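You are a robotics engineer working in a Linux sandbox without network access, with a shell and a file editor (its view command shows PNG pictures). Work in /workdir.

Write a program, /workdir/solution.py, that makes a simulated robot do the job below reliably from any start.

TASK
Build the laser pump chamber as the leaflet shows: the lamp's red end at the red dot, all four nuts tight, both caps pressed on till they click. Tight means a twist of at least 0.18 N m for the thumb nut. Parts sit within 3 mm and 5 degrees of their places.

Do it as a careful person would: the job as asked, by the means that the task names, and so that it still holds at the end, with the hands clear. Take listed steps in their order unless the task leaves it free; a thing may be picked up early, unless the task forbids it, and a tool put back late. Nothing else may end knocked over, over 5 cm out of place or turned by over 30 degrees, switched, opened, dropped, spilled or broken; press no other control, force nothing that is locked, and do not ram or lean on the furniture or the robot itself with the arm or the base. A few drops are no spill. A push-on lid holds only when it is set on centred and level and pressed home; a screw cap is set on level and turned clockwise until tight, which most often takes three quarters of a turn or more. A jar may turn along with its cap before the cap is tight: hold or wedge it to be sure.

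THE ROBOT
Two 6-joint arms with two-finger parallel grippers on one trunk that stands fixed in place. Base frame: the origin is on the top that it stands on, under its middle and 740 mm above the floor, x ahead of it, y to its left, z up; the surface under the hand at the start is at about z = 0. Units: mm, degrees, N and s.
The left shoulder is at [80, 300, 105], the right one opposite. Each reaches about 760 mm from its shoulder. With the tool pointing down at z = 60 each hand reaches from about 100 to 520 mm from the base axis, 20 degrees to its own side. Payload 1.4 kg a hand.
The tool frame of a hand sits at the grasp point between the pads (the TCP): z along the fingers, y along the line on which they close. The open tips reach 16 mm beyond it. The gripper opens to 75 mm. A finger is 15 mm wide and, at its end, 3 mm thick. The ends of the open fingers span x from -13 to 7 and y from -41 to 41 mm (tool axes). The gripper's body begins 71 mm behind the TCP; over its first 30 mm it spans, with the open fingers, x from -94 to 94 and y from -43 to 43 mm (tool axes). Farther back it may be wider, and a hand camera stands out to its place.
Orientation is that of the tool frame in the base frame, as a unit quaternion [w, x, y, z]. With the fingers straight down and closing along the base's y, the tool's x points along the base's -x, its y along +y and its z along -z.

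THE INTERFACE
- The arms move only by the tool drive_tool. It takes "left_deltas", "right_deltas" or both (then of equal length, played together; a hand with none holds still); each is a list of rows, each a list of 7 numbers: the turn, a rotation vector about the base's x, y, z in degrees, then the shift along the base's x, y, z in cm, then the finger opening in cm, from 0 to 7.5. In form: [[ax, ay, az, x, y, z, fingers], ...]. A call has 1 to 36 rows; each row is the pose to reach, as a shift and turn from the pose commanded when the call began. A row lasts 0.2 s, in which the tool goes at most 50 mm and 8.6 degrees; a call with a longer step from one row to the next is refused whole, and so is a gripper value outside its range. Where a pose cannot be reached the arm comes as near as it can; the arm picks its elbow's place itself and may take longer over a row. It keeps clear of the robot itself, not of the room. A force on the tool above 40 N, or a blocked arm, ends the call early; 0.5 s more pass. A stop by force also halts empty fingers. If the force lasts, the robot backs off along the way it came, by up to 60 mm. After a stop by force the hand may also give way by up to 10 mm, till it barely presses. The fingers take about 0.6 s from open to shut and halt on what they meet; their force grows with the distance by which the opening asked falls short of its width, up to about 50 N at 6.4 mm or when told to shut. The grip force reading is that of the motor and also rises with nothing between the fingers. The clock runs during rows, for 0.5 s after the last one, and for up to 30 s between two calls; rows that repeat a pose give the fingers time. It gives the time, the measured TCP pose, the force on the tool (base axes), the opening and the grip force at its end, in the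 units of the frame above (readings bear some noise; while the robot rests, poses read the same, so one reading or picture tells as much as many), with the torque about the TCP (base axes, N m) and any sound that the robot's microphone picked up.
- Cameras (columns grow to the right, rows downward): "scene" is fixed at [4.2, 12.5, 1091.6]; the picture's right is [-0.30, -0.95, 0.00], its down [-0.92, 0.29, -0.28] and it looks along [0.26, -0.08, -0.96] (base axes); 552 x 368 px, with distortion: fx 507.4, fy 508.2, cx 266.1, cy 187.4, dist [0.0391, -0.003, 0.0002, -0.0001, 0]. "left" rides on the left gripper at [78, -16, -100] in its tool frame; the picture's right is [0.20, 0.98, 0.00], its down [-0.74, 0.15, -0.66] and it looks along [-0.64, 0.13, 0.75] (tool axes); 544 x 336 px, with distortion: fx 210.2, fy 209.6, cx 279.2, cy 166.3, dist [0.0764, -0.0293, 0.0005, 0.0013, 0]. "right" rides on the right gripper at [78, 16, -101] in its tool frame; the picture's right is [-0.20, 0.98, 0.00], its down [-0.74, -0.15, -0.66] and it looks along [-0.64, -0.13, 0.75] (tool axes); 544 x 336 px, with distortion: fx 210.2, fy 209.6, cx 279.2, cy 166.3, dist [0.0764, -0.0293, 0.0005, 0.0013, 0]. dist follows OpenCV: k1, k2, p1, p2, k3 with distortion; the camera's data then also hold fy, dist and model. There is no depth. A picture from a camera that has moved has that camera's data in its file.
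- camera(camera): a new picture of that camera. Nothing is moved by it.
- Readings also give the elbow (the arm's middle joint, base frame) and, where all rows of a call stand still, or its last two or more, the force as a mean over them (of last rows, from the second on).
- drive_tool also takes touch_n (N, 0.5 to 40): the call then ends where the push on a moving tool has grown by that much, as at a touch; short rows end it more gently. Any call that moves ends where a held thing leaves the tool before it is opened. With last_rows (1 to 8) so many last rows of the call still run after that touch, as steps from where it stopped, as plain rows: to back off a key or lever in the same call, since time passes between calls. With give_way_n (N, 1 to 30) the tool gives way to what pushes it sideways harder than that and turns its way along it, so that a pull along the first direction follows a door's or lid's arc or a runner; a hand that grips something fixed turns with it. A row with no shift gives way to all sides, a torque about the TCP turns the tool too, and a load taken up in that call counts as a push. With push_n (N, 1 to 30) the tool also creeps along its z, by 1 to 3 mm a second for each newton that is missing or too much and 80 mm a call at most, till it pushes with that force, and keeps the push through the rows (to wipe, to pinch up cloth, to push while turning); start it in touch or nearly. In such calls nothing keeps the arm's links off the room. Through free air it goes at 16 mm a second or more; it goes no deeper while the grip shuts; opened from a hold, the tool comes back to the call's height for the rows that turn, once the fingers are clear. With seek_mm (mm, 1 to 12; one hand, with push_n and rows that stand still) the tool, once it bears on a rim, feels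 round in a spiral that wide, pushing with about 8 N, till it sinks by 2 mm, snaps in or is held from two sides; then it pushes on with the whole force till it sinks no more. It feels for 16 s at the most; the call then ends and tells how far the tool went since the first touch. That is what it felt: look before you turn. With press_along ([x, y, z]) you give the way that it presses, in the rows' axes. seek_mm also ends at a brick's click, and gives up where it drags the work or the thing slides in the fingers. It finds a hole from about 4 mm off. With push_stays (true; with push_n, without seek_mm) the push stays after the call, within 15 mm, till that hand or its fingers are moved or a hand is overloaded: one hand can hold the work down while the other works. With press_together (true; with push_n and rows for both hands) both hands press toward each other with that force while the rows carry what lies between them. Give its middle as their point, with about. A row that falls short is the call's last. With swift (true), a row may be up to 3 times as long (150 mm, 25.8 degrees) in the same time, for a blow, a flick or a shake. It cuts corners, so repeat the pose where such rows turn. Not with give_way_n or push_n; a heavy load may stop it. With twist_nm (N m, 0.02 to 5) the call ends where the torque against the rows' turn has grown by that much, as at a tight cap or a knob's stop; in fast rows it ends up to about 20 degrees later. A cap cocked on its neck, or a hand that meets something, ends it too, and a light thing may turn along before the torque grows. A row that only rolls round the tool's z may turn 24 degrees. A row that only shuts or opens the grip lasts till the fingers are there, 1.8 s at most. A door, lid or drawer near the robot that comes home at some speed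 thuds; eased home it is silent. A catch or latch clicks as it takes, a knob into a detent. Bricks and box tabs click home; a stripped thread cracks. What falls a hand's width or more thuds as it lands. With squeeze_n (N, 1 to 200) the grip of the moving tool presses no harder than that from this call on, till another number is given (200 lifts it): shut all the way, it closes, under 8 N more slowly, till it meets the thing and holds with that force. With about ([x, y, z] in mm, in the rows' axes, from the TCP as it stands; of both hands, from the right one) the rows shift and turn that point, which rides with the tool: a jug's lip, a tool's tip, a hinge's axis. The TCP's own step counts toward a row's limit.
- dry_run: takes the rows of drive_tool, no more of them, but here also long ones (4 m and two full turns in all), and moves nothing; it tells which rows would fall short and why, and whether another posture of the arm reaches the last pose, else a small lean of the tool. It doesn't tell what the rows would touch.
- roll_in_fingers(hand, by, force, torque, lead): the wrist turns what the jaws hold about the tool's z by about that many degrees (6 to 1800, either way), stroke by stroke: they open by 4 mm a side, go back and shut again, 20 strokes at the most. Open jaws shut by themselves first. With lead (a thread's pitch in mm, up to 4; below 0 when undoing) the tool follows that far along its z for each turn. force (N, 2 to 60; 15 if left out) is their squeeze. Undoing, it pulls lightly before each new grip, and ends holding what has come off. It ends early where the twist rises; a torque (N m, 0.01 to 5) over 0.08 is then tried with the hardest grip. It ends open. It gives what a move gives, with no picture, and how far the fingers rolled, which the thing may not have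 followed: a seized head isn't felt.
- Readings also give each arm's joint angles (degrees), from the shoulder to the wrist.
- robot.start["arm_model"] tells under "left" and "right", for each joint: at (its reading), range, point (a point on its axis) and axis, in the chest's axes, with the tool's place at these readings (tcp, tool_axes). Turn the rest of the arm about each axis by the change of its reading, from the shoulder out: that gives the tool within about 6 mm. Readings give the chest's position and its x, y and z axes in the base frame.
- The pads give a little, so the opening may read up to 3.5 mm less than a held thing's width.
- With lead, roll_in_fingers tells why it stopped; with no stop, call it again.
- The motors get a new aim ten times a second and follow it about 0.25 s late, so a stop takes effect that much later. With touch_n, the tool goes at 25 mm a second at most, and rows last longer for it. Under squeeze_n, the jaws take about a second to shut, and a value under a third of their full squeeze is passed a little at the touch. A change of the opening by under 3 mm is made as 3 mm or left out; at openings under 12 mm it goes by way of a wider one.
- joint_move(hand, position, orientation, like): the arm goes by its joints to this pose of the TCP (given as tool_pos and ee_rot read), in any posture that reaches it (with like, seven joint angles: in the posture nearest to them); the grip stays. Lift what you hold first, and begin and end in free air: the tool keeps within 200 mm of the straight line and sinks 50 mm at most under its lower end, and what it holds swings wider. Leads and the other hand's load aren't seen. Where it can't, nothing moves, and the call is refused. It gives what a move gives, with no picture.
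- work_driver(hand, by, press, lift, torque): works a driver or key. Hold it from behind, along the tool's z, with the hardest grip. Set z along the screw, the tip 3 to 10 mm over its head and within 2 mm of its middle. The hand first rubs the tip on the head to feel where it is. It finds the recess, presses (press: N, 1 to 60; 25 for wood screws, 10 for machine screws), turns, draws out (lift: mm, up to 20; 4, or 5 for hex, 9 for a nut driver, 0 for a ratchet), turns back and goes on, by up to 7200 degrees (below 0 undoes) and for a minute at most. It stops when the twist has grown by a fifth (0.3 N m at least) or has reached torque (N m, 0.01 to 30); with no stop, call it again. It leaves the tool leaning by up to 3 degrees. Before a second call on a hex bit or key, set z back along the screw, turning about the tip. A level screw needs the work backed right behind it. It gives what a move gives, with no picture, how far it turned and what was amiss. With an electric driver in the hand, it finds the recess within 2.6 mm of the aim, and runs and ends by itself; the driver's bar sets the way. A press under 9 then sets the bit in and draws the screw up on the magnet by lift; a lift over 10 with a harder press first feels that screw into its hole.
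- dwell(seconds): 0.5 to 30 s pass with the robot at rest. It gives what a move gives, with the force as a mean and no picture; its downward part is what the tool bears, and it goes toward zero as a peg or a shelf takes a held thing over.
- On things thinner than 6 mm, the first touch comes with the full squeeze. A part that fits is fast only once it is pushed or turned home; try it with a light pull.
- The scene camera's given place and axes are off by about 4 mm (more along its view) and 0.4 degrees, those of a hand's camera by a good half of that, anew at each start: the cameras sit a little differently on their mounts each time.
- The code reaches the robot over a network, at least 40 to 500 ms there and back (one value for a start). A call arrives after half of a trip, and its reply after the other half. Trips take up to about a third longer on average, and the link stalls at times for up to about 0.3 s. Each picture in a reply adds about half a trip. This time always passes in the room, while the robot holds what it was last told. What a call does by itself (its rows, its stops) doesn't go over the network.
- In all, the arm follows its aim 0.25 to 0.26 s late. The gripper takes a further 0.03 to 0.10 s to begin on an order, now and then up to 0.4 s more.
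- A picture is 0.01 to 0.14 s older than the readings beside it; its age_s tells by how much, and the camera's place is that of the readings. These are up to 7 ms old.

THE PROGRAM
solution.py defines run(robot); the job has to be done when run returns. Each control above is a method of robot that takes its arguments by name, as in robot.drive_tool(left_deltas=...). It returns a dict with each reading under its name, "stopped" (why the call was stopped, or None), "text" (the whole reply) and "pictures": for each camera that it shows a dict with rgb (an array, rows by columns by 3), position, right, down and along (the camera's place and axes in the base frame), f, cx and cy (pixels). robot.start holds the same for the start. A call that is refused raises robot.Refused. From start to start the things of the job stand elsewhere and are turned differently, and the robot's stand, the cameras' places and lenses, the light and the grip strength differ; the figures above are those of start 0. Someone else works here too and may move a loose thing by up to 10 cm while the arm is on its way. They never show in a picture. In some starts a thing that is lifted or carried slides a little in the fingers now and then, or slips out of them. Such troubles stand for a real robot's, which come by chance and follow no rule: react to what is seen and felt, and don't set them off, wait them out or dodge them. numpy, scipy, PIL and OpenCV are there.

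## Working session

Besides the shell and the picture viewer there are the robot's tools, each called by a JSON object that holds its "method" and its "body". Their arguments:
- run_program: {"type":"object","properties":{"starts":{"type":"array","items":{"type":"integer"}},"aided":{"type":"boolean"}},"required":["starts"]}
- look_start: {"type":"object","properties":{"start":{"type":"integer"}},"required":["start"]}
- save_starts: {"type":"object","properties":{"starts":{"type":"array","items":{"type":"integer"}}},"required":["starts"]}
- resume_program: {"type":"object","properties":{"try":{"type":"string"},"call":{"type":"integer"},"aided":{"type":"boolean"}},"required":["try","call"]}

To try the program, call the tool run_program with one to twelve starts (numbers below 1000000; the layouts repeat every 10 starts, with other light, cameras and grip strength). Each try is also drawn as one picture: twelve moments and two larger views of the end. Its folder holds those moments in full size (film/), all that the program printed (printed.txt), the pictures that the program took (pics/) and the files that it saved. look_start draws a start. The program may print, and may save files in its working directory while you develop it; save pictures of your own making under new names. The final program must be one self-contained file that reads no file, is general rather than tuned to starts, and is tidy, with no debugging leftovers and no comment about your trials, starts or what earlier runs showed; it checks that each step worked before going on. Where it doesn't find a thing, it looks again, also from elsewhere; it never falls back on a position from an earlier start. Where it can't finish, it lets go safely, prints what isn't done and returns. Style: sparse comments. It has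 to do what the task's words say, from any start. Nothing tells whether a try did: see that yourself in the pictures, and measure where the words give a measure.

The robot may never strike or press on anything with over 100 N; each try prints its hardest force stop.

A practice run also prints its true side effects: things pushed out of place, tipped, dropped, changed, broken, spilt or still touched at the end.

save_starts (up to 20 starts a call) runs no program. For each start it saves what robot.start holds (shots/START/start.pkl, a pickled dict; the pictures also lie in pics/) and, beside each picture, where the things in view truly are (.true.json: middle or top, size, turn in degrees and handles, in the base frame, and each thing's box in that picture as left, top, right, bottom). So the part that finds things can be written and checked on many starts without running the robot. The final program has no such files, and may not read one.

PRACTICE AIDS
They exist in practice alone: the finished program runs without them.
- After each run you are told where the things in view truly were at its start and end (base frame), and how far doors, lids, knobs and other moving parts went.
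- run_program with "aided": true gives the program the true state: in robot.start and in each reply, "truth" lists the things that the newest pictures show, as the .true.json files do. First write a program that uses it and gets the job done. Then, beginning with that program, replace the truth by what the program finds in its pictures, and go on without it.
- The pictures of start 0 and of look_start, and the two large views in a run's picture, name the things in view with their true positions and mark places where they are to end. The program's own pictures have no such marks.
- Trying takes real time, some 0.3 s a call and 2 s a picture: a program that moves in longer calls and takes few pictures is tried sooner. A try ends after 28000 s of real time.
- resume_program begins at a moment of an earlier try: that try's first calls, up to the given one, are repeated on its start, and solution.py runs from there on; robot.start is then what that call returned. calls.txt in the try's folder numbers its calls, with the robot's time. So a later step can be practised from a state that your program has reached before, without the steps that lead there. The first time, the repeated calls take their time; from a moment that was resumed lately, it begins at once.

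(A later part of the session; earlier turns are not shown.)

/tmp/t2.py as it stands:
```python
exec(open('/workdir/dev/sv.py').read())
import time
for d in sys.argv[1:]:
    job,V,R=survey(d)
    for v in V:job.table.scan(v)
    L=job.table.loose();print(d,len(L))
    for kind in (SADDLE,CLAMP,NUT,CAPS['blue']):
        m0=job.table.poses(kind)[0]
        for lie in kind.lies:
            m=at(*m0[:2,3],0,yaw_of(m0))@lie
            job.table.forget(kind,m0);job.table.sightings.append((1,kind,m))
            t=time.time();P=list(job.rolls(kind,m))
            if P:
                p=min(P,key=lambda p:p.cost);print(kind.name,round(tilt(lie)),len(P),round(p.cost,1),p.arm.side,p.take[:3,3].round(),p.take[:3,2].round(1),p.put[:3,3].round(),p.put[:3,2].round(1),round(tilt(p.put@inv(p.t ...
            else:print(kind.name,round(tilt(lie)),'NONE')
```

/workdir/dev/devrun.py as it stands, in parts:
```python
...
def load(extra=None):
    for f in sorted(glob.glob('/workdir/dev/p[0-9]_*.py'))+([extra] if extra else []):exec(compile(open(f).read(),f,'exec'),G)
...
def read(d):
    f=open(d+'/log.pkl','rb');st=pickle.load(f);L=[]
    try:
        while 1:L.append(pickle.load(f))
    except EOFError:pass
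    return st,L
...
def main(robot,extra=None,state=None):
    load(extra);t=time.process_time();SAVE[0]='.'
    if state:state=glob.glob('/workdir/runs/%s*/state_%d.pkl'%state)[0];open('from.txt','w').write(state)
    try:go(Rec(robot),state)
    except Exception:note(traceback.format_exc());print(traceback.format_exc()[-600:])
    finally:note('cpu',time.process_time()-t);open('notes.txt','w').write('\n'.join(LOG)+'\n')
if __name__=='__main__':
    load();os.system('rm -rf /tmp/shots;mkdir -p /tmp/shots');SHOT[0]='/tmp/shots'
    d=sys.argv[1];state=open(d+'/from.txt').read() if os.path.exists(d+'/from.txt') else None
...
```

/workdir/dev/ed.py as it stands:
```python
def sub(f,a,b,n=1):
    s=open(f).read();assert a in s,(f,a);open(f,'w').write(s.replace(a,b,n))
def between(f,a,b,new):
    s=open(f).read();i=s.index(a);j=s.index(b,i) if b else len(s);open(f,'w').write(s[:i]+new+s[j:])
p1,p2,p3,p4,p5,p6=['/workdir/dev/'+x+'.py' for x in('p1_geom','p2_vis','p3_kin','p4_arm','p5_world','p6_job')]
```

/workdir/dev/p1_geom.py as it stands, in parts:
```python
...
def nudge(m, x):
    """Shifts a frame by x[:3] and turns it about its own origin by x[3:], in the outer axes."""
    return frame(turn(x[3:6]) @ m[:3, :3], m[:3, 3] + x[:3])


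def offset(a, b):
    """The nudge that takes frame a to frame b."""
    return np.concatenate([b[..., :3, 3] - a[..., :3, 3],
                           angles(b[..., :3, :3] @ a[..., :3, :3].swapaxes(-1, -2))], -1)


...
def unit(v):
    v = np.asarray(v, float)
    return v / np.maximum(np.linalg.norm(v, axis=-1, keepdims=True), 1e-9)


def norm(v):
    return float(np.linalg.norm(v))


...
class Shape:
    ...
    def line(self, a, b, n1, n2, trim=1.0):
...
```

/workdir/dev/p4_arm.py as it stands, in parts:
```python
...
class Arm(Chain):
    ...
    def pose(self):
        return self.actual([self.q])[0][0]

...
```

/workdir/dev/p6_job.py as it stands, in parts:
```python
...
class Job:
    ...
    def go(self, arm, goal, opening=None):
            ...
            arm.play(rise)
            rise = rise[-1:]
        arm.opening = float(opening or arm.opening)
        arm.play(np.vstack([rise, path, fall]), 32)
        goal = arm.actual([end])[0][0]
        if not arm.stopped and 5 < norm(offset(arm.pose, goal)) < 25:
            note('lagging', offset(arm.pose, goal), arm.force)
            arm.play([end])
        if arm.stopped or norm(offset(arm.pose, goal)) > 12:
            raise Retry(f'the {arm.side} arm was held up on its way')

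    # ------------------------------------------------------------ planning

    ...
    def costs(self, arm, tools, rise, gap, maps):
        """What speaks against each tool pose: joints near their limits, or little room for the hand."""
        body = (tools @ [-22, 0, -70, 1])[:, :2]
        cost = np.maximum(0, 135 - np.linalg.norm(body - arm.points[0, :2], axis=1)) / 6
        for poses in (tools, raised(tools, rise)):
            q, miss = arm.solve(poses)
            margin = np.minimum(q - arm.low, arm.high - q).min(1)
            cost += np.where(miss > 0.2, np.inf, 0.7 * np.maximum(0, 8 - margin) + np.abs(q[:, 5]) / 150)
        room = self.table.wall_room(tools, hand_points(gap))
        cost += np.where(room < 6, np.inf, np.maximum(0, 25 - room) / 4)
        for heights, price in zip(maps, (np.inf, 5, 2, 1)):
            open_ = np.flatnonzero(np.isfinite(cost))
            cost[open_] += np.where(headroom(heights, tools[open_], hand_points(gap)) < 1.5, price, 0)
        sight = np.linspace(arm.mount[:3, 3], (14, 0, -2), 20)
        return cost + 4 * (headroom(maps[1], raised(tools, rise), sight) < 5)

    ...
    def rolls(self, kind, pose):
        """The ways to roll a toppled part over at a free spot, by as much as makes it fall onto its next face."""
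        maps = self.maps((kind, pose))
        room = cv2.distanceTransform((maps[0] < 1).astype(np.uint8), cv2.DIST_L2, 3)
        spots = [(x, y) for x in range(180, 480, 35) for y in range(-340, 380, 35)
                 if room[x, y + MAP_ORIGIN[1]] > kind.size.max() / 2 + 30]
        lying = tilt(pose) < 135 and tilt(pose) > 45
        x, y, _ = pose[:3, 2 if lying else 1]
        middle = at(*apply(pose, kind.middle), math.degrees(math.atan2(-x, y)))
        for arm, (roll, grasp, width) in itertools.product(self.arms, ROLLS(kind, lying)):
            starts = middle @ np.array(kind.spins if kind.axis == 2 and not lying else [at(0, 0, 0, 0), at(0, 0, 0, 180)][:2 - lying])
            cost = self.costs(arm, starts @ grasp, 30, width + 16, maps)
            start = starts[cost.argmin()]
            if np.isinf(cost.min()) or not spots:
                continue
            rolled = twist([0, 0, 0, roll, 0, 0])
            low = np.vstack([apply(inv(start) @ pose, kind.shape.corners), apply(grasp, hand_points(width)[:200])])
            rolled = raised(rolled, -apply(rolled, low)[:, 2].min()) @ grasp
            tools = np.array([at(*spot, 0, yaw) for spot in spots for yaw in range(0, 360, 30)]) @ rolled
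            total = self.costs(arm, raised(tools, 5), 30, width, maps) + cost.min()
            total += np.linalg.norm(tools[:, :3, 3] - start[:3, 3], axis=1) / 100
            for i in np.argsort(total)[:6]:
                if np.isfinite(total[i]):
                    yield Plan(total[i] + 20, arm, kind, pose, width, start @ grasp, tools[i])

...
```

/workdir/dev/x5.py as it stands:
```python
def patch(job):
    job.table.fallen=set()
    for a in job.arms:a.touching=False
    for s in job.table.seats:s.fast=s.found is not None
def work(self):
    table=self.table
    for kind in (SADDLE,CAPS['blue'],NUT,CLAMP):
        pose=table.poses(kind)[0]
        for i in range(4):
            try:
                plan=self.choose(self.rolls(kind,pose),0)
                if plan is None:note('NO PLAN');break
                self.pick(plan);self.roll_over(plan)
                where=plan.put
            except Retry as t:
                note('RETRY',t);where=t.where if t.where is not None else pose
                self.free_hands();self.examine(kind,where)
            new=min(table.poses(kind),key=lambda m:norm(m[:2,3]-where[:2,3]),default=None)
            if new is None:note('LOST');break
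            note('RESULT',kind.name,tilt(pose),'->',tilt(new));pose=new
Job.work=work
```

```bash
cd /workdir && cut -c1-220 runs/022_start36/notes.txt | head -40; cat rp.sh; cat dev/d1.py
```

```text
#46 plan saddle 22.12 right 0.00 [-0.0 -0.0 29.0] -34.79 -0.00
#48 base 0.66 [0.7 0.9 -2.6 0.2 0.9 0.6 0.0 0.0 0.0]
#48 refit saddle 0.88 1.00 0.93 [-2.5 1.0 0.3 -0.2 -0.3 -0.1] Terr[-0.3 -0.1 0.1]y-124t0
#51 refit saddle 0.85 1.00 0.49 [-0.1 -0.3 0.0 0.0 -0.2 -0.2] Terr[-0.5 -0.4 0.1]y-124t0
#54 gripped [-0.1 -1.0 -0.2 0.1 -0.2 0.1] [0.3 0.8 0.3 -0.0 0.3 -0.0] 17.60
#56 hold saddle 0.84 [0.3 0.1 -0.0 -0.2 -0.2 0.0] 17.60 Terr[-1.0 -0.3 0.3]y-124t0
#59   set down [-3.6 -1.6 -2.1 -1.4 2.1 -0.6] [0.7 -1.3 -1.0]
#66 EVENT None None True
#67 EVENT None None True
#67 RETRY the right arm was held up on its way
#68 EVENT None None True
#69 EVENT None None True
#69 Traceback (most recent call last):
  File "/workdir/dev/x5.py", line 13, in work
    self.pick(plan);self.roll_over(plan)
                    ~~~~~~~~~~~~~~^^^^^^
  File "/workdir/dev/p6_job.py", line 498, in roll_over
    self.examine(plan.kind, where)
    ~~~~~~~~~~~~^^^^^^^^^^^^^^^^^^
  File "/workdir/dev/p6_job.py", line 94, in examine
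    self.travel(arm, tool, 75)
    ~~~~~~~~~~~^^^^^^^^^^^^^^^
  File "/workdir/dev/p6_job.py", line 108, in travel
    self.go(arm, goal, opening)
    ~~~~~~~^^^^^^^^^^^^^^^^^^^^
  File "/workdir/dev/p6_job.py", line 151, in go
    raise Retry(f'the {arm.side} arm was held up on its way')
job.Retry: the right arm was held up on its way

During handling of the above exception, another exception occurred:

Traceback (most recent call last):
  File "/workdir/dev/devrun.py", line 85, in main
    try:go(Rec(robot),state)
        ~~^^^^^^^^^^^^^^^^^^
  File "/workdir/dev/devrun.py", line 40, in go
    if state:restore(state,robot).work()
             ~~~~~~~~~~~~~~~~~~~~~~~~~^^
  File "/workdir/dev/x5.py", line 17, in work
    self.free_hands();self.examine(kind,where)
#!/bin/bash
# rp.sh run from to [cols scale] : replay and show shots between calls
export OMP_NUM_THREADS=1; python3 dev/devrun.py $(ls -d runs/$1* | head -1) $3 $2 >/dev/null 2>/tmp/err.txt
F=$(ls /tmp/shots/* | awk -F'[/_]' -v a=$2 -v b=$3 '$4+0>=a && $4+0<=b'); echo $F | wc -w; tail -3 /tmp/err.txt
python3 mont.py v/a.png ${4:-3} ${5:-0.5} 0 $F
import sys;sys.path.insert(0,'/workdir/dev')
import devrun,numpy as np
st,L=devrun.read(sys.argv[1])
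a,b=int(sys.argv[2]),int(sys.argv[3])
np.set_printoptions(suppress=True,linewidth=220,precision=1)
import os
n0=int(open(sys.argv[1]+'/from.txt').read().split('_')[-1][:-4]) if os.path.exists(sys.argv[1]+'/from.txt') else 0
for i,(n,k,r) in enumerate(L,n0+1):
    if a<=i<=b:
        if isinstance(r,str): print(i,n,'REFUSED',r);continue
        if n=='dry_run':print(i,'dry',r['text'][:150]);continue
        if n=='camera':print(i,'camera',k);continue
        side='left' if 'left_deltas' in k or k.get('hand')=='left' else 'right'
        rows=k.get(side+'_deltas')
        print(i,n,side,len(rows) if rows else '',np.array(rows[-1]) if rows else '',{x:y for x,y in k.items() if 'deltas' not in x},'t',r['clock'],'pos',np.array(r[side+'_tool_pos']),'F',np.array(r[side+'_contact_force']),'M',r[side+'_moment'],'gap',r[side+'_finger_gap'],'q',np.array(r[side+'_joint angles']) if len(sys.argv)>4 else '',(r['stopped'] or '')[:110],{x:y for x,y in r.items() if not x.startswith(('left','right','chest')) and x not in ('stopped','text','clock','truth','pictures')} or '')
        if len(sys.argv)>4 and sys.argv[4]=='t':print('    ',r['text'][:int(sys.argv[5]) if len(sys.argv)>5 else 300].replace('\n',' | '))
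```

```bash
cd /workdir && python3 dev/d1.py runs/022_start36 39 47 | cut -c1-200;  python3 dev/d1.py runs/022_start36 57 69 t 420| cut -c1-520; ./rp.sh 022 57 69 3 0.5
```

```text
39 dry right hand would fall short: row 11 (row 11: the arm would meet the robot's body; short by 40.0 mm and 1.0 degrees; no clear posture reaches the last 
40 dry right hand would fall short: row 10, 11 (row 10: the arm would meet the robot's body; short by 17.0 mm and 34.0 degrees; no clear posture reaches the 
41 dry right hand would fall short: row 10, 11 (row 10: the arm would meet the robot's body; short by 12.0 mm and 25.0 degrees; another posture of the arm re
42 dry right hand would fall short: row 10, 11 (row 10: the arm would meet the robot's body; short by 10.0 mm and 22.0 degrees; no clear posture reaches the 
43 dry right hand would fall short: row 11 (row 11: the arm would meet the robot's body; short by 33.0 mm and 1.0 degrees; no clear posture reaches the last 
44 dry right hand would fall short: row 10, 11 (row 10: the arm would meet the robot's body; short by 13.0 mm and 18.0 degrees; no clear posture reaches the 
45 dry right hand would fall short: row 11 (row 11: the arm would meet the robot's body; short by 37.0 mm and 2.0 degrees; no clear posture reaches the last 
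46 dry every row is in reach
47 drive_tool right 10 [  1.5   0.7 -32.8 -12.2  12.9  -5.6   4.8] {} t 58.3 pos [ 207.2 -213.6   69.8] F [ 1.3 -0.6  0.3] M [0.03, 0.03, 0.0] gap 48.0 q   
57 drive_tool right 18 [ 60.5 -18.7  31.8  -2.9  10.1  -0.    0. ] {} t 70.8 pos [ 181.  -112.4   53.9] F [-0.1  0.5  0.1] M [-0.04, 0.02, -0.04] gap 17.6 q [ 13.9 -16.6   0.  159.3  13.2  30.6  25.7]  
     clock: 70.8 | left_tool_pos: [330.2, 341.6, 124.3] | left_ee_rot: [0.002, 0.0, 1.0, 0.0] | left_contact_force: [0.2, -0.2, -0.1] | left_moment: [0.0, -0.02, 0.0] | left_finger_gap: 75.0 | left_grip_force: 0.0 | left_joint angles: [-7.6, 9.5, 0.0, 94.4, 75.8, 90.0, -7.6] | left_elbow: [123.0, 308.0, 365.1] | right_tool_pos: [181.0, -112.4, 53.9] | right_ee_rot: [0.007, -0.016, 0.856, 0.517] | right_contact_force: [-0.1, 0.5, 0.1] | right_mom
58 drive_tool right 3 [ 0.8  0.3  0.9 -0.4  0.2 -2.3  0. ] {} t 72.0 pos [ 178.  -111.6   31.3] F [-0.4 -0.1  0.6] M [-0.07, 0.04, 0.02] gap 17.6 q [ 14.2 -10.    0.  162.5   3.7  29.7  25.5]  
     clock: 72.0 | left_tool_pos: [330.2, 341.6, 124.3] | left_ee_rot: [0.002, 0.0, 1.0, 0.0] | left_contact_force: [0.0, -0.6, -0.5] | left_moment: [0.0, 0.03, 0.0] | left_finger_gap: 75.0 | left_grip_force: 0.0 | left_joint angles: [-7.6, 9.5, 0.0, 94.4, 75.8, 90.0, -7.6] | left_elbow: [123.0, 308.0, 365.1] | right_tool_pos: [178.0, -111.6, 31.3] | right_ee_rot: [0.001, -0.02, 0.852, 0.523] | right_contact_force: [-0.4, -0.1, 0.6] | right_mome
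59 drive_tool right 5 [-0.1 -0.   0.  -0.1  0.1 -1.1  0. ] {'touch_n': 10} t 73.6 pos [ 181.4 -109.    25.8] F [ 0.7 -1.3 -1. ] M [0.03, -0.06, 0.04] gap 17.5 q [ 14.4  -7.2   0.  163.6  -2.8  28.6  25.2]  
     clock: 73.6 | left_tool_pos: [330.2, 341.7, 124.3] | left_ee_rot: [0.002, 0.0, 1.0, 0.0] | left_contact_force: [0.8, -0.2, 0.2] | left_moment: [-0.01, -0.03, 0.01] | left_finger_gap: 75.0 | left_grip_force: 0.2 | left_joint angles: [-7.6, 9.5, 0.0, 94.4, 75.8, 90.0, -7.6] | left_elbow: [123.0, 308.0, 365.1] | right_tool_pos: [181.4, -109.0, 25.8] | right_ee_rot: [0.016, -0.037, 0.845, 0.534] | right_contact_force: [0.7, -1.3, -1.0] | right_
60 camera {'camera': 'right'}
61 drive_tool right 2 [ 1.5 -2.2  0.6  0.4  0.1  0.5  0. ] {} t 74.7 pos [ 179.4 -109.7   25.2] F [-0.2 -0.3 -1.6] M [-0.03, -0.01, -0.01] gap 17.6 q [ 14.3  -7.1   0.  163.8  -2.5  28.4  25.1]  
     clock: 74.7 | left_tool_pos: [330.2, 341.7, 124.3] | left_ee_rot: [0.002, 0.0, 1.0, 0.0] | left_contact_force: [0.6, -0.1, 0.5] | left_moment: [0.05, -0.01, 0.03] | left_finger_gap: 75.0 | left_grip_force: 0.0 | left_joint angles: [-7.6, 9.5, 0.0, 94.4, 75.8, 90.0, -7.6] | left_elbow: [123.0, 308.0, 365.1] | right_tool_pos: [179.4, -109.7, 25.2] | right_ee_rot: [0.012, -0.035, 0.844, 0.535] | right_contact_force: [-0.2, -0.3, -1.6] | right_
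62 drive_tool right 4 [ 0.2  0.1  0.2 -0.1 -0.   0.4  2.8] {} t 76.1 pos [ 178.8 -108.6   28.8] F [ 0.   0.6 -1.7] M [-0.03, -0.05, -0.02] gap 27.6 q [ 14.5  -8.2   0.  163.8  -2.1  28.2  25.5]  
     clock: 76.1 | left_tool_pos: [330.1, 341.8, 124.4] | left_ee_rot: [0.002, 0.0, 1.0, 0.0] | left_contact_force: [1.3, 0.2, 0.2] | left_moment: [0.0, 0.0, 0.02] | left_finger_gap: 75.0 | left_grip_force: 0.1 | left_joint angles: [-7.6, 9.5, 0.0, 94.4, 75.8, 90.0, -7.6] | left_elbow: [123.0, 308.0, 365.1] | right_tool_pos: [178.8, -108.6, 28.8] | right_ee_rot: [0.014, -0.037, 0.843, 0.537] | right_contact_force: [0.0, 0.6, -1.7] | right_moment
63 camera {'camera': 'right'}
64 drive_tool right 7 [ 0.1  0.1 -0.7  0.2 -3.1  1.5  2.8] {} t 78.3 pos [ 179.3 -136.3   43.7] F [-0.9  1.6  0.4] M [-0.03, -0.01, 0.01] gap 27.6 q [  5.   -9.7   0.  157.8  23.4  25.    5.8]  
     clock: 78.3 | left_tool_pos: [330.1, 341.8, 124.4] | left_ee_rot: [0.002, 0.0, 1.0, 0.0] | left_contact_force: [0.4, 0.8, 0.6] | left_moment: [0.0, 0.01, 0.01] | left_finger_gap: 75.0 | left_grip_force: 0.1 | left_joint angles: [-7.6, 9.5, 0.0, 94.4, 75.8, 90.0, -7.6] | left_elbow: [123.0, 308.0, 365.1] | right_tool_pos: [179.3, -136.3, 43.7] | right_ee_rot: [0.012, -0.033, 0.841, 0.54] | right_contact_force: [-0.9, 1.6, 0.4] | right_moment
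65 camera {'camera': 'right'}
66 drive_tool right 4 [-0.1 -0.2 -0.1  0.1 -0.   4.3  2.8] {} t 79.5 pos [ 179.3 -136.3   43.7] F [0.4 0.6 0.1] M [-0.03, 0.0, 0.0] gap 27.6 q [  5.   -9.7   0.  157.8  23.4  25.    5.8]  
     clock: 79.5 | left_tool_pos: [330.1, 341.8, 124.4] | left_ee_rot: [0.002, 0.0, 1.0, 0.0] | left_contact_force: [0.9, 0.6, 0.3] | left_moment: [0.01, -0.01, 0.01] | left_finger_gap: 75.0 | left_grip_force: 0.1 | left_joint angles: [-7.6, 9.5, 0.0, 94.4, 75.8, 90.0, -7.6] | left_elbow: [123.0, 308.0, 365.1] | right_tool_pos: [179.3, -136.3, 43.7] | right_ee_rot: [0.012, -0.033, 0.841, 0.54] | right_contact_force: [0.4, 0.6, 0.1] | right_momen
67 drive_tool right 21 [-58.1 -33.5  51.2   0.2   4.4   3.5   7.5] {} t 80.8 pos [ 179.7 -136.6   44.7] F [ 0.3  0.8 -0.1] M [0.01, -0.04, -0.01] gap 75.0 q [  4.8  -9.6   0.  157.6  24.   24.7   5.4]  
     clock: 80.8 | left_tool_pos: [330.0, 341.8, 124.4] | left_ee_rot: [0.002, 0.0, 1.0, 0.0] | left_contact_force: [1.1, -0.5, 0.8] | left_moment: [-0.02, 0.0, 0.01] | left_finger_gap: 75.0 | left_grip_force: 0.0 | left_joint angles: [-7.6, 9.5, 0.0, 94.4, 75.8, 90.0, -7.6] | left_elbow: [123.0, 308.0, 365.1] | right_tool_pos: [179.7, -136.6, 44.7] | right_ee_rot: [0.01, -0.034, 0.84, 0.541] | right_contact_force: [0.3, 0.8, -0.1] | right_momen
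68 drive_tool right 4 [-0.1 -0.1  0.1  0.   0.   4.2  7.5] {} t 81.8 pos [ 179.7 -136.6   44.7] F [-0.3 -0.1  0.7] M [0.01, -0.03, -0.04] gap 75.0 q [  4.8  -9.6   0.  157.6  24.   24.7   5.4]  
     clock: 81.8 | left_tool_pos: [330.0, 341.8, 124.4] | left_ee_rot: [0.002, 0.0, 1.0, 0.0] | left_contact_force: [1.4, 0.1, 0.2] | left_moment: [-0.02, 0.02, 0.0] | left_finger_gap: 75.0 | left_grip_force: 0.1 | left_joint angles: [-7.6, 9.5, 0.0, 94.4, 75.8, 90.0, -7.6] | left_elbow: [123.0, 308.0, 365.1] | right_tool_pos: [179.7, -136.6, 44.7] | right_ee_rot: [0.01, -0.034, 0.84, 0.541] | right_contact_force: [-0.3, -0.1, 0.7] | right_momen
69 drive_tool right 17 [-63.9 -11.2  15.7   3.3  -7.5   3.4   7.5] {} t 82.6 pos [ 179.7 -136.6   44.7] F [ 0.5  0.1 -0.1] M [0.02, 0.0, 0.01] gap 75.0 q [  4.8  -9.6   0.  157.6  24.   24.7   5.4]  
     clock: 82.6 | left_tool_pos: [330.0, 341.8, 124.4] | left_ee_rot: [0.002, 0.0, 1.0, 0.0] | left_contact_force: [0.6, -1.8, -0.3] | left_moment: [0.01, -0.01, 0.0] | left_finger_gap: 75.0 | left_grip_force: 0.0 | left_joint angles: [-7.6, 9.5, 0.0, 94.4, 75.8, 90.0, -7.6] | left_elbow: [123.0, 308.0, 365.1] | right_tool_pos: [179.7, -136.6, 44.7] | right_ee_rot: [0.01, -0.034, 0.84, 0.541] | right_contact_force: [0.5, 0.1, -0.1] | right_mome
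0
    frames = [self.aim if in_touch or self.touching else self.read]
                                      ^^^^^^^^^^^^^
AttributeError: 'Arm' object has no attribute 'touching'ls: cannot access '/tmp/shots/*': No such file or directory
Traceback (most recent call last):
  File "/workdir/mont.py", line 16, in <module>
    cv2.imwrite(out,mont([cv2.imread(f) for f in fs],cols,s,rot,[f.split('/')[-1][:-4] for f in fs]))
                    ~~~~^^^^^^^^^^^^^^^^^^^^^^^^^^^^^^^^^^^^^^^^^^^^^^^^^^^^^^^^^^^^^^^^^^^^^^^^^^^^
  File "/workdir/mont.py", line 9, in mont
    h=max(i.shape[0] for i in o);w=max(i.shape[1] for i in o)
ValueError: max() iterable argument is empty
```

View /workdir/v/a.png

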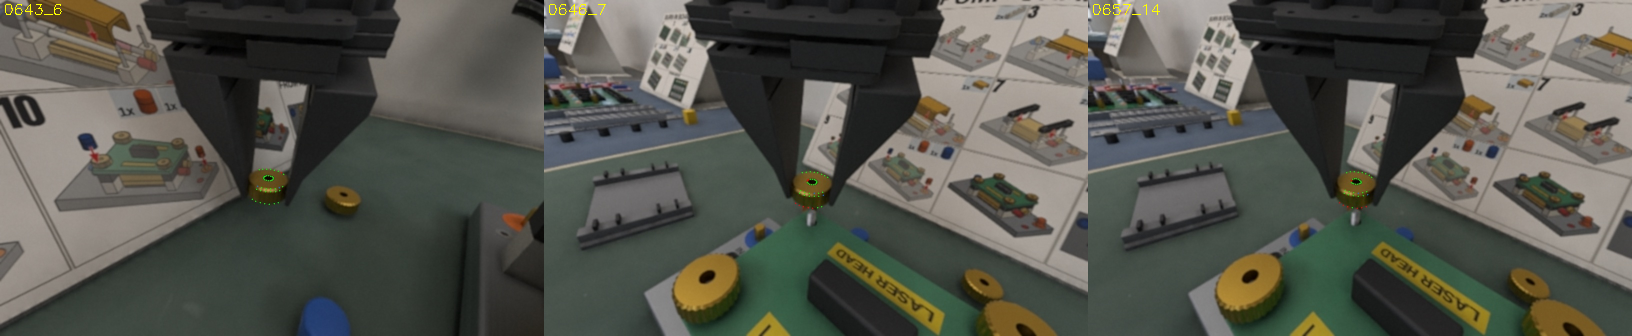

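```bash
cd /workdir && python3 - <<'EOF'
exec(open('/workdir/dev/ed.py').read())
d='/workdir/dev/devrun.py'
sub(d,"    load(extra);t=time","    if extra:open('extra.py','w').write(open(extra).read())\n    load(extra);t=time")
sub(d,"    load();os.system","    load(sys.argv[1]+'/extra.py' if os.path.exists(sys.argv[1]+'/extra.py') else None);os.system")
sub('/workdir/rp.sh',"export OMP","rm -f v/a.png; export OMP")
between(p6,"        body = (tools @ [-22","        for poses in (tools, raised",'''        spine = (tools @ np.array([[-22, 0, -70, 1], [-44, 0, -135, 1]]).T)[:, :2]
        body = np.minimum(np.linalg.norm(spine - arm.points[0, :2, None], axis=1), spine[:, 0] + 15).min(1)
        cost = np.maximum(0, 135 - body) / 6
''')
sub(p6,"for x in range(180, 480, 35)","for x in range(215, 480, 35)")
sub(p6,'''        if arm.stopped or norm(offset(arm.pose, goal)) > 12:
''','''        if arm.stopped or norm(offset(arm.pose, goal)) > 12:
            if arm.short:
                arm.line(nudge(arm.pose, [*40 * unit(arm.pose[:2, 3] - arm.points[0, :2]), 20, 0, 0, 0]))
''')
EOF
cp dev/x5.py runs/022_start36/extra.py; OMP_NUM_THREADS=1 python3 /tmp/t2.py runs/021_start36
```

```text
runs/021_start36 15
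saddle 0 12 25.8 right [ 212. -213.   29.] [ 0.  0. -1.] [207. 172.  22.] [ 0.4  0.8 -0.5] 62 0.2
saddle 90 12 25.7 right [ 219. -203.   26.] [ 0.  0. -1.] [207. 172.  23.] [ 0.4  0.8 -0.5] 28 0.2
saddle 180 12 25.8 right [ 212. -213.   29.] [ 0.  0. -1.] [207. 172.  22.] [ 0.4  0.8 -0.5] 118 0.2
clamp 0 12 27.0 right [ 367. -345.   26.] [ 0.  0. -1.] [207. 172.  20.] [ 0.4  0.8 -0.5] 62 0.2
clamp 90 6 29.9 right [ 369. -354.   26.] [ 0.  0. -1.] [242. 347.  20.] [ 0.4  0.8 -0.5] 28 0.1
clamp 180 12 27.0 right [ 367. -345.   26.] [ 0.  0. -1.] [207. 172.  20.] [ 0.4  0.8 -0.5] 118 0.2
thumb nut 0 12 23.6 left [453.  49.  24.] [ 0.  0. -1.] [242. 233.  21.] [ 0.4 -0.8 -0.5] 62 0.4
thumb nut 90 NONE
thumb nut 180 12 23.6 left [453.  49.  24.] [ 0.  0. -1.] [242. 233.  22.] [ 0.4 -0.8 -0.5] 118 0.3
blue cap 0 12 22.6 left [455. 108.  28.] [ 0.  0. -1.] [242. 233.  21.] [ 0.4 -0.8 -0.5] 62 0.3
blue cap 90 6 22.9 left [455.  97.  26.] [ 0.  0. -1.] [242. 233.  21.] [ 0.4 -0.8 -0.5] 28 0.2
blue cap 180 12 22.6 left [455. 108.  28.] [ 0.  0. -1.] [242. 233.  21.] [ 0.4 -0.8 -0.5] 118 0.3
```

{"method": "resume_program", "body": {"try": "021_start36", "call": 38, "aided": true}}

```text
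start 36: the program ran to its end; ended at 406 s after 247 calls; force stops 0; side effects: none; picture: runs/023_start36/film.png
truly, at the start (base frame, mm): tube saddle middle [320.0, -170.0, 12.0], turned -93.0 degrees; tube clamp middle [295.0, -278.0, 9.0], turned -85.0 degrees; tube saddle middle [210.0, -212.0, 12.0], turned -124.0 degrees; tube clamp middle [367.0, -342.0, 9.0], turned -71.0 degrees; flat reflector middle [446.0, 197.0, 7.0], turned -6.0 degrees; arched reflector middle [473.0, 306.0, 15.0], turned 25.0 degrees; laser rod middle [349.0, 215.0, 20.0], turned -93.0 degrees; arc lamp middle [301.0, 217.0, 20.0], turned -93.0 degrees; chamber cover middle [437.0, -233.0, 13.0], turned -89.0 degrees; thumb nut middle [450.0, 51.0, 8.0], turned -85.0 degrees; thumb nut middle [467.0, -2.0, 8.0], turned -56.0 degrees; thumb nut middle [477.0, -83.0, 8.0], turned -68.0 degrees; thumb nut middle [434.0, -134.0, 8.0], turned -99.0 degrees; blue port cap middle [449.0, 110.0, 11.0], turned -83.0 degrees; orange port cap middle [491.0, 75.0, 11.0], turned -79.0 degrees; tube rest middle [325.0, 216.0, 10.0], turned -93.0 degrees
truly, at the end (base frame, mm): tube saddle middle [320.0, -170.0, 12.0], turned -93.0 degrees; tube clamp middle [295.0, -278.0, 9.0], turned -85.0 degrees; tube saddle middle [207.0, 179.0, 9.0], turned -119.0 degrees; tube clamp middle [367.0, -342.0, 9.0], turned -71.0 degrees; flat reflector middle [446.0, 197.0, 7.0], turned -6.0 degrees; arched reflector middle [473.0, 306.0, 15.0], turned 25.0 degrees; laser rod middle [349.0, 215.0, 20.0], turned -93.0 degrees; arc lamp middle [301.0, 217.0, 20.0], turned -93.0 degrees; chamber cover middle [437.0, -233.0, 13.0], turned -89.0 degrees; thumb nut middle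 [225.0, 125.0, 8.0], turned -34.0 degrees; thumb nut middle [467.0, -2.0, 8.0], turned -56.0 degrees; thumb nut middle [477.0, -83.0, 8.0], turned -68.0 degrees; thumb nut middle [434.0, -134.0, 8.0], turned -99.0 degrees; blue port cap middle [388.0, 337.0, 9.0], turned -155.0 degrees; orange port cap middle [491.0, 75.0, 11.0], turned -79.0 degrees; tube rest middle [325.0, 216.0, 10.0], turned -93.0 degrees
```

```bash
cd /workdir && grep -v "refit\|base 0\|hold" runs/023_start36/notes.txt | cut -c1-200 | head -90
```

```text
#39 plan saddle 25.78 right 0.00 [-0.0 -0.0 29.0] -34.79 -30.00
#45 gripped [0.3 -0.8 -0.4 -0.1 -0.1 -0.2] [-0.3 0.0 0.1 0.0 -0.4 -0.0] 17.60
#50   set down [0.6 -2.2 -1.7 -1.0 0.1 -0.0] [-0.2 -0.2 0.9]
#63 fallen 26 [] ['(1.43 [216.3 182.8 14.5] 175.61)', '(1.34 [213.8 178.8 23.6] 172.10)', '(1.34 [212.7 178.3 19.4] 177.87)']
#63   lies [216.3 182.8 14.5] 175.61 Terr[8.9 3.0 -6.5]y-119t90
#63   lies [321.3 -170.7 0.0] 0.32 Terr[1.3 -0.6 0.0]y-93t0
#63 RESULT saddle 0.11 -> 175.61
#75 NO PLAN
#76 plan blue cap 22.59 left 0.00 [-0.0 0.0 27.7] -30.00 30.00
#84 gripped [0.1 0.8 -1.5 -0.2 -0.2 0.2] [-1.2 0.3 -2.2 0.2 0.3 -0.4] 16.20
#89   set down [0.4 0.2 0.4 0.3 0.0 -0.2] [0.1 0.4 1.9]
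#102 fallen 39 [np.float32(27.0), np.float32(31.0)] ['(1.35 [393.8 325.3 18.4] 167.15)', '(1.34 [389.1 337.5 8.3] 93.49)', '(1.34 [391.9 329.7 -2.5] 12.92)', '(1.30 [391.8 327.2 22.1] 172.37)', '(1.30
#102   lies [393.8 325.3 18.4] 167.15 Terr[8.9 -0.5 -1.0]y33t90
#102 RESULT blue cap 0.02 -> 167.15
#103 plan blue cap 20.40 left 0.00 [-1.5 -3.5 -5.8] -0.53 30.00
#109 gripped [-0.1 -0.5 -1.3 0.1 0.1 -0.3] [-0.1 -0.4 -1.0 0.1 0.1 -0.4] 26.10
#111 RETRY the fingers did not close on the blue cap
#120 fallen 41 [np.float32(31.0), np.float32(27.0)] ['(1.49 [388.2 338.4 8.1] 91.40)', '(1.49 [388.2 338.4 8.1] 91.40)', '(1.49 [388.2 338.4 8.1] 91.40)', '(1.32 [395.8 318.3 7.2] 85.96)', '(1.32 [395
#120   lies [388.2 338.4 8.1] 91.40 Terr[8.1 -1.2 -1.1]y32t90
#120 RESULT blue cap 167.15 -> 91.40
#121 plan blue cap 20.59 left 0.00 [0.1 17.0 10.3] 26.84 30.00
#129 gripped [0.4 -0.6 -0.6 -0.1 0.1 -0.3] [0.0 0.5 0.9 0.1 -0.2 -0.2] 21.30
#134   set down [-0.2 0.3 1.6 0.1 0.0 -0.0] [0.4 0.5 0.6]
#147 fallen 39 [np.float32(31.0), np.float32(27.0)] ['(1.65 [385.5 330.4 1.9] 1.03)', '(1.65 [385.5 330.4 1.9] 1.03)', '(1.65 [385.5 330.4 1.9] 1.03)', '(1.63 [385.2 330.5 23.3] 179.01)', '(1.63 [385.
#147   lies [385.5 330.4 1.9] 1.03 Terr[8.3 -1.5 1.6]y21t180
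#147 RESULT blue cap 91.40 -> 1.03
#148 plan blue cap 20.32 left 0.00 [0.3 -0.0 27.7] -0.00 30.00
#155 gripped [0.3 -0.7 -1.7 0.1 -0.0 -0.3] [0.7 0.3 1.4 0.1 -0.2 -0.1] 16.80
#160   set down [0.2 0.5 1.9 0.5 -0.2 0.1] [-0.1 -0.5 0.3]
#173 fallen 42 [np.float32(27.0), np.float32(31.0)] ['(1.56 [392.8 346.6 8.6] 89.07)', '(1.56 [392.8 346.6 8.6] 89.13)', '(1.56 [392.8 346.6 8.6] 89.13)', '(1.54 [401.2 326.9 8.9] 90.62)', '(1.54 [401
#173   lies [392.8 346.6 8.6] 89.07 Terr[9.0 -0.3 -0.2]y-155t90
#173 RESULT blue cap 1.03 -> 89.07
#174 plan thumb nut 23.93 left 0.00 [-0.0 0.0 24.5] -90.00 -60.00
#181 gripped [2.0 0.4 2.0 -0.4 -0.2 0.2] [-0.8 0.3 -1.0 0.1 0.1 -0.1] 24.80
#186   set down [-1.5 0.5 -0.4 -0.3 0.5 0.3] [0.4 -0.8 1.1]
#199 fallen 48 [np.float32(16.0)] ['(1.69 [230.2 127.2 0.3] 1.05)', '(1.69 [230.2 127.2 0.3] 1.05)', '(1.69 [230.2 127.2 0.3] 1.05)', '(1.64 [432.9 -133.3 1.6] 0.21)', '(1.63 [433.1 -133.5 1.6] 0.72)'
#199   lies [230.2 127.2 0.3] 1.05 Terr[5.2 0.1 -0.2]y-38t0
#199   lies [432.9 -133.3 1.6] 0.21 Terr[-1.2 0.7 1.1]y-99t0
#199   lies [419.2 -110.3 13.6] 1.00 Terr[-15.0 23.6 13.1]y-99t0
#199   lies [413.4 216.0 -3.5] 11.63 Terr[189.6 88.1 -4.2]y-38t0
#199 RESULT thumb nut 0.01 -> 1.05
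#200 plan thumb nut 21.31 left 0.00 [-0.0 0.3 24.5] -75.00 -60.00
#206 gripped [-0.4 0.0 -0.0 0.2 0.3 -0.3] [0.3 -0.3 0.8 0.0 0.2 -0.4] 24.70
#211   set down [-0.5 -0.6 0.5 -0.4 0.1 0.3] [-0.7 0.0 2.4]
#224 fallen 48 [np.float32(16.0)] ['(1.70 [231.7 124.5 -0.2] 0.56)', '(1.70 [231.7 124.5 -0.2] 0.56)', '(1.70 [231.7 124.5 -0.2] 0.56)', '(1.67 [435.9 -136.5 -0.2] 1.45)', '(1.67 [435.9 -136.6 -0.2] 1
#224   lies [231.7 124.5 -0.2] 0.56 Terr[4.7 0.4 -0.7]y-9t0
#224   lies [435.9 -136.5 -0.2] 1.45 Terr[1.7 -2.5 -0.7]y-99t0
#224   lies [419.2 -110.3 13.6] 1.00 Terr[-15.0 23.6 13.1]y-99t0
#224   lies [484.2 178.2 14.8] 177.22 Terr[17.5 180.3 -0.7]y-56t0
#224 RESULT thumb nut 1.05 -> 0.56
#225 plan thumb nut 21.12 left 0.00 [-0.1 0.2 24.5] -60.00 -60.00
#231 gripped [-0.2 0.2 -0.6 0.2 0.1 -0.1] [0.3 -0.9 2.0 -0.1 -0.1 -0.3] 24.50
#236   set down [-0.2 -0.9 -0.6 -0.4 0.3 0.5] [0.3 0.8 1.2]
#249 fallen 48 [np.float32(16.0)] ['(1.68 [435.3 -135.4 0.4] 0.97)', '(1.67 [435.0 -135.1 0.6] 1.12)', '(1.67 [226.9 126.2 0.3] 1.87)', '(1.67 [226.9 126.2 0.3] 1.87)', '(1.67 [226.9 126.2 0.3] 1.79)'
#249   lies [435.3 -135.4 0.4] 0.97 Terr[1.2 -1.4 -0.1]y-99t0
#249   lies [226.9 126.2 0.3] 1.87 Terr[4.9 -0.0 -0.2]y-28t0
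#249   lies [419.2 -110.3 13.6] 1.00 Terr[-15.0 23.6 13.1]y-99t0
#249   lies [484.2 178.2 14.8] 177.22 Terr[17.5 180.3 -0.7]y-56t0
#249 RESULT thumb nut 0.56 -> 1.87
#250 plan thumb nut 21.08 left 0.00 [0.0 0.6 24.5] -60.00 -60.00
#258 gripped [-0.3 -0.4 -1.8 0.2 -0.1 -0.3] [0.4 0.0 1.0 -0.1 -0.0 0.1] 24.90
#263   set down [0.1 0.4 -0.7 -0.2 0.3 0.3] [-0.1 -0.7 2.9]
#276 fallen 48 [np.float32(16.0)] ['(1.69 [229.4 124.9 -0.1] 0.61)', '(1.69 [229.4 124.9 -0.1] 0.61)', '(1.69 [229.4 124.9 -0.1] 0.61)', '(1.68 [435.3 -135.4 0.4] 0.97)', '(1.67 [435.0 -135.1 0.6] 1.1
#276   lies [229.4 124.9 -0.1] 0.61 Terr[4.4 -0.2 -0.6]y-34t0
#276   lies [435.3 -135.4 0.4] 0.97 Terr[1.2 -1.4 -0.1]y-99t0
#276   lies [417.5 -107.4 14.7] 3.11 Terr[-16.4 26.2 14.2]y-99t0
#276   lies [392.4 185.6 30.8] 177.34 Terr[167.7 60.5 15.4]y-34t0
#276 RESULT thumb nut 1.87 -> 0.61
#285 NO PLAN
#285 cpu 22.14
```

```bash
cd /workdir && python3 dev/d1.py runs/023_start36 48 175 | grep camera | awk '{printf "%s ",$1}'; ./rp.sh 023 51 64 3 0.6
```

```text
51 54 56 59 61 63 78 81 86 90 93 95 98 100 102 105 108 116 118 120 123 126 131 135 138 140 143 145 147 150 153 157 161 164 166 169 171 173 5
```

View /workdir/v/a.png

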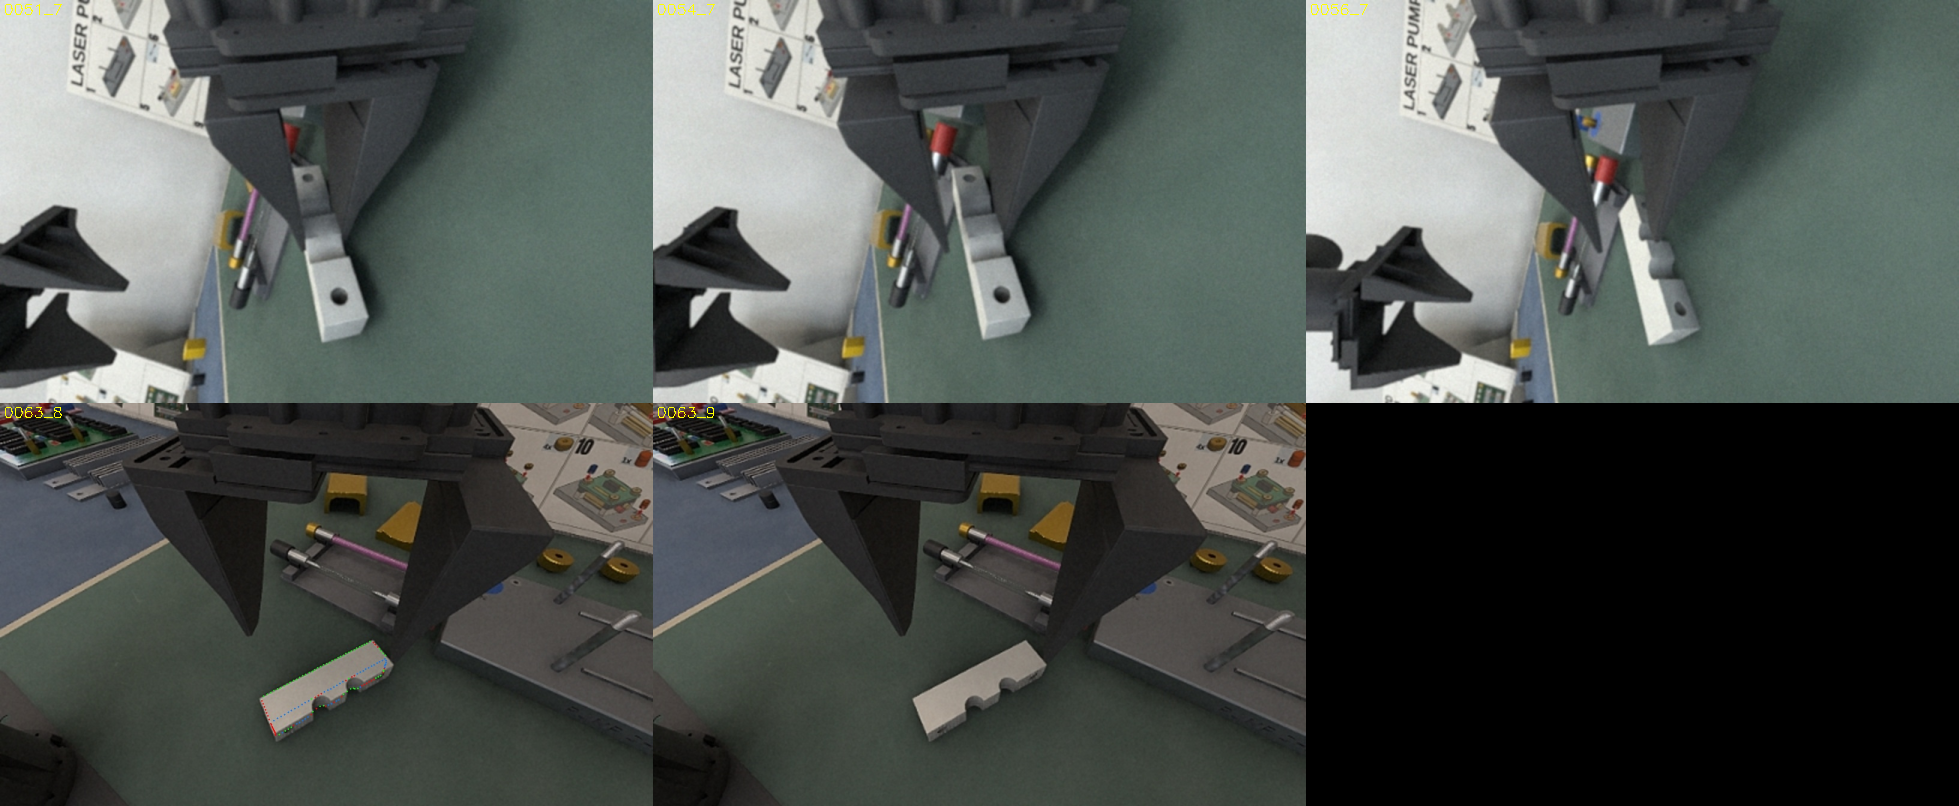

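```bash
cd /workdir && cat dev/z.py; python3 dev/z.py runs/023_start36 4 210 90 350 230 123 126 131 135 140 150 153 171 
```

```text
import sys,os;sys.path.insert(0,'/workdir/dev')
import devrun,numpy as np,cv2,glob
# z.py run scale x0 y0 x1 y1 call...   (flipped picture coordinates)
d=glob.glob('runs/'+sys.argv[1]+'*')[0];st,L=devrun.read(d)
n0=int(open(d+'/from.txt').read().split('_')[-1][:-4]) if os.path.exists(d+'/from.txt') else 0
sc=float(sys.argv[2]);x0,y0,x1,y1=map(int,sys.argv[3:7]);ims=[]
for i in map(int,sys.argv[7:]):
    p=list(L[i-1-n0][2]['pictures'].values())[0]
    ims.append(cv2.resize(p['rgb'][::-1,::-1,::-1][y0:y1,x0:x1],None,fx=sc,fy=sc,interpolation=cv2.INTER_CUBIC))
    if os.environ.get('T'):print(i,[(t['name'],t['centre'],t['yaw'],t['tilt'],t['foot_top_z']) for t in L[i-1-n0][2].get('truth',[]) if os.environ['T'] in t['name']])
k=max(1,int(1400/ims[0].shape[1]));ims+=[ims[0]*0]*(-len(ims)%k if len(ims)>k else 0)
cv2.imwrite('v/a.png',np.vstack([np.hstack(ims[i:i+k]) for i in range(0,len(ims),k)]))Traceback (most recent call last):
  File "/workdir/dev/z.py", line 4, in <module>
    d=glob.glob('runs/'+sys.argv[1]+'*')[0];st,L=devrun.read(d)
      ~~~~~~~~~~~~~~~~~~~~~~~~~~~~~~~~~~^^^
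IndexError: list index out of range
```

```bash
cd /workdir && python3 dev/z.py 023 3 200 110 350 260 123 126 131 135 140 150 153 171 173
```

```text
(no output)
```

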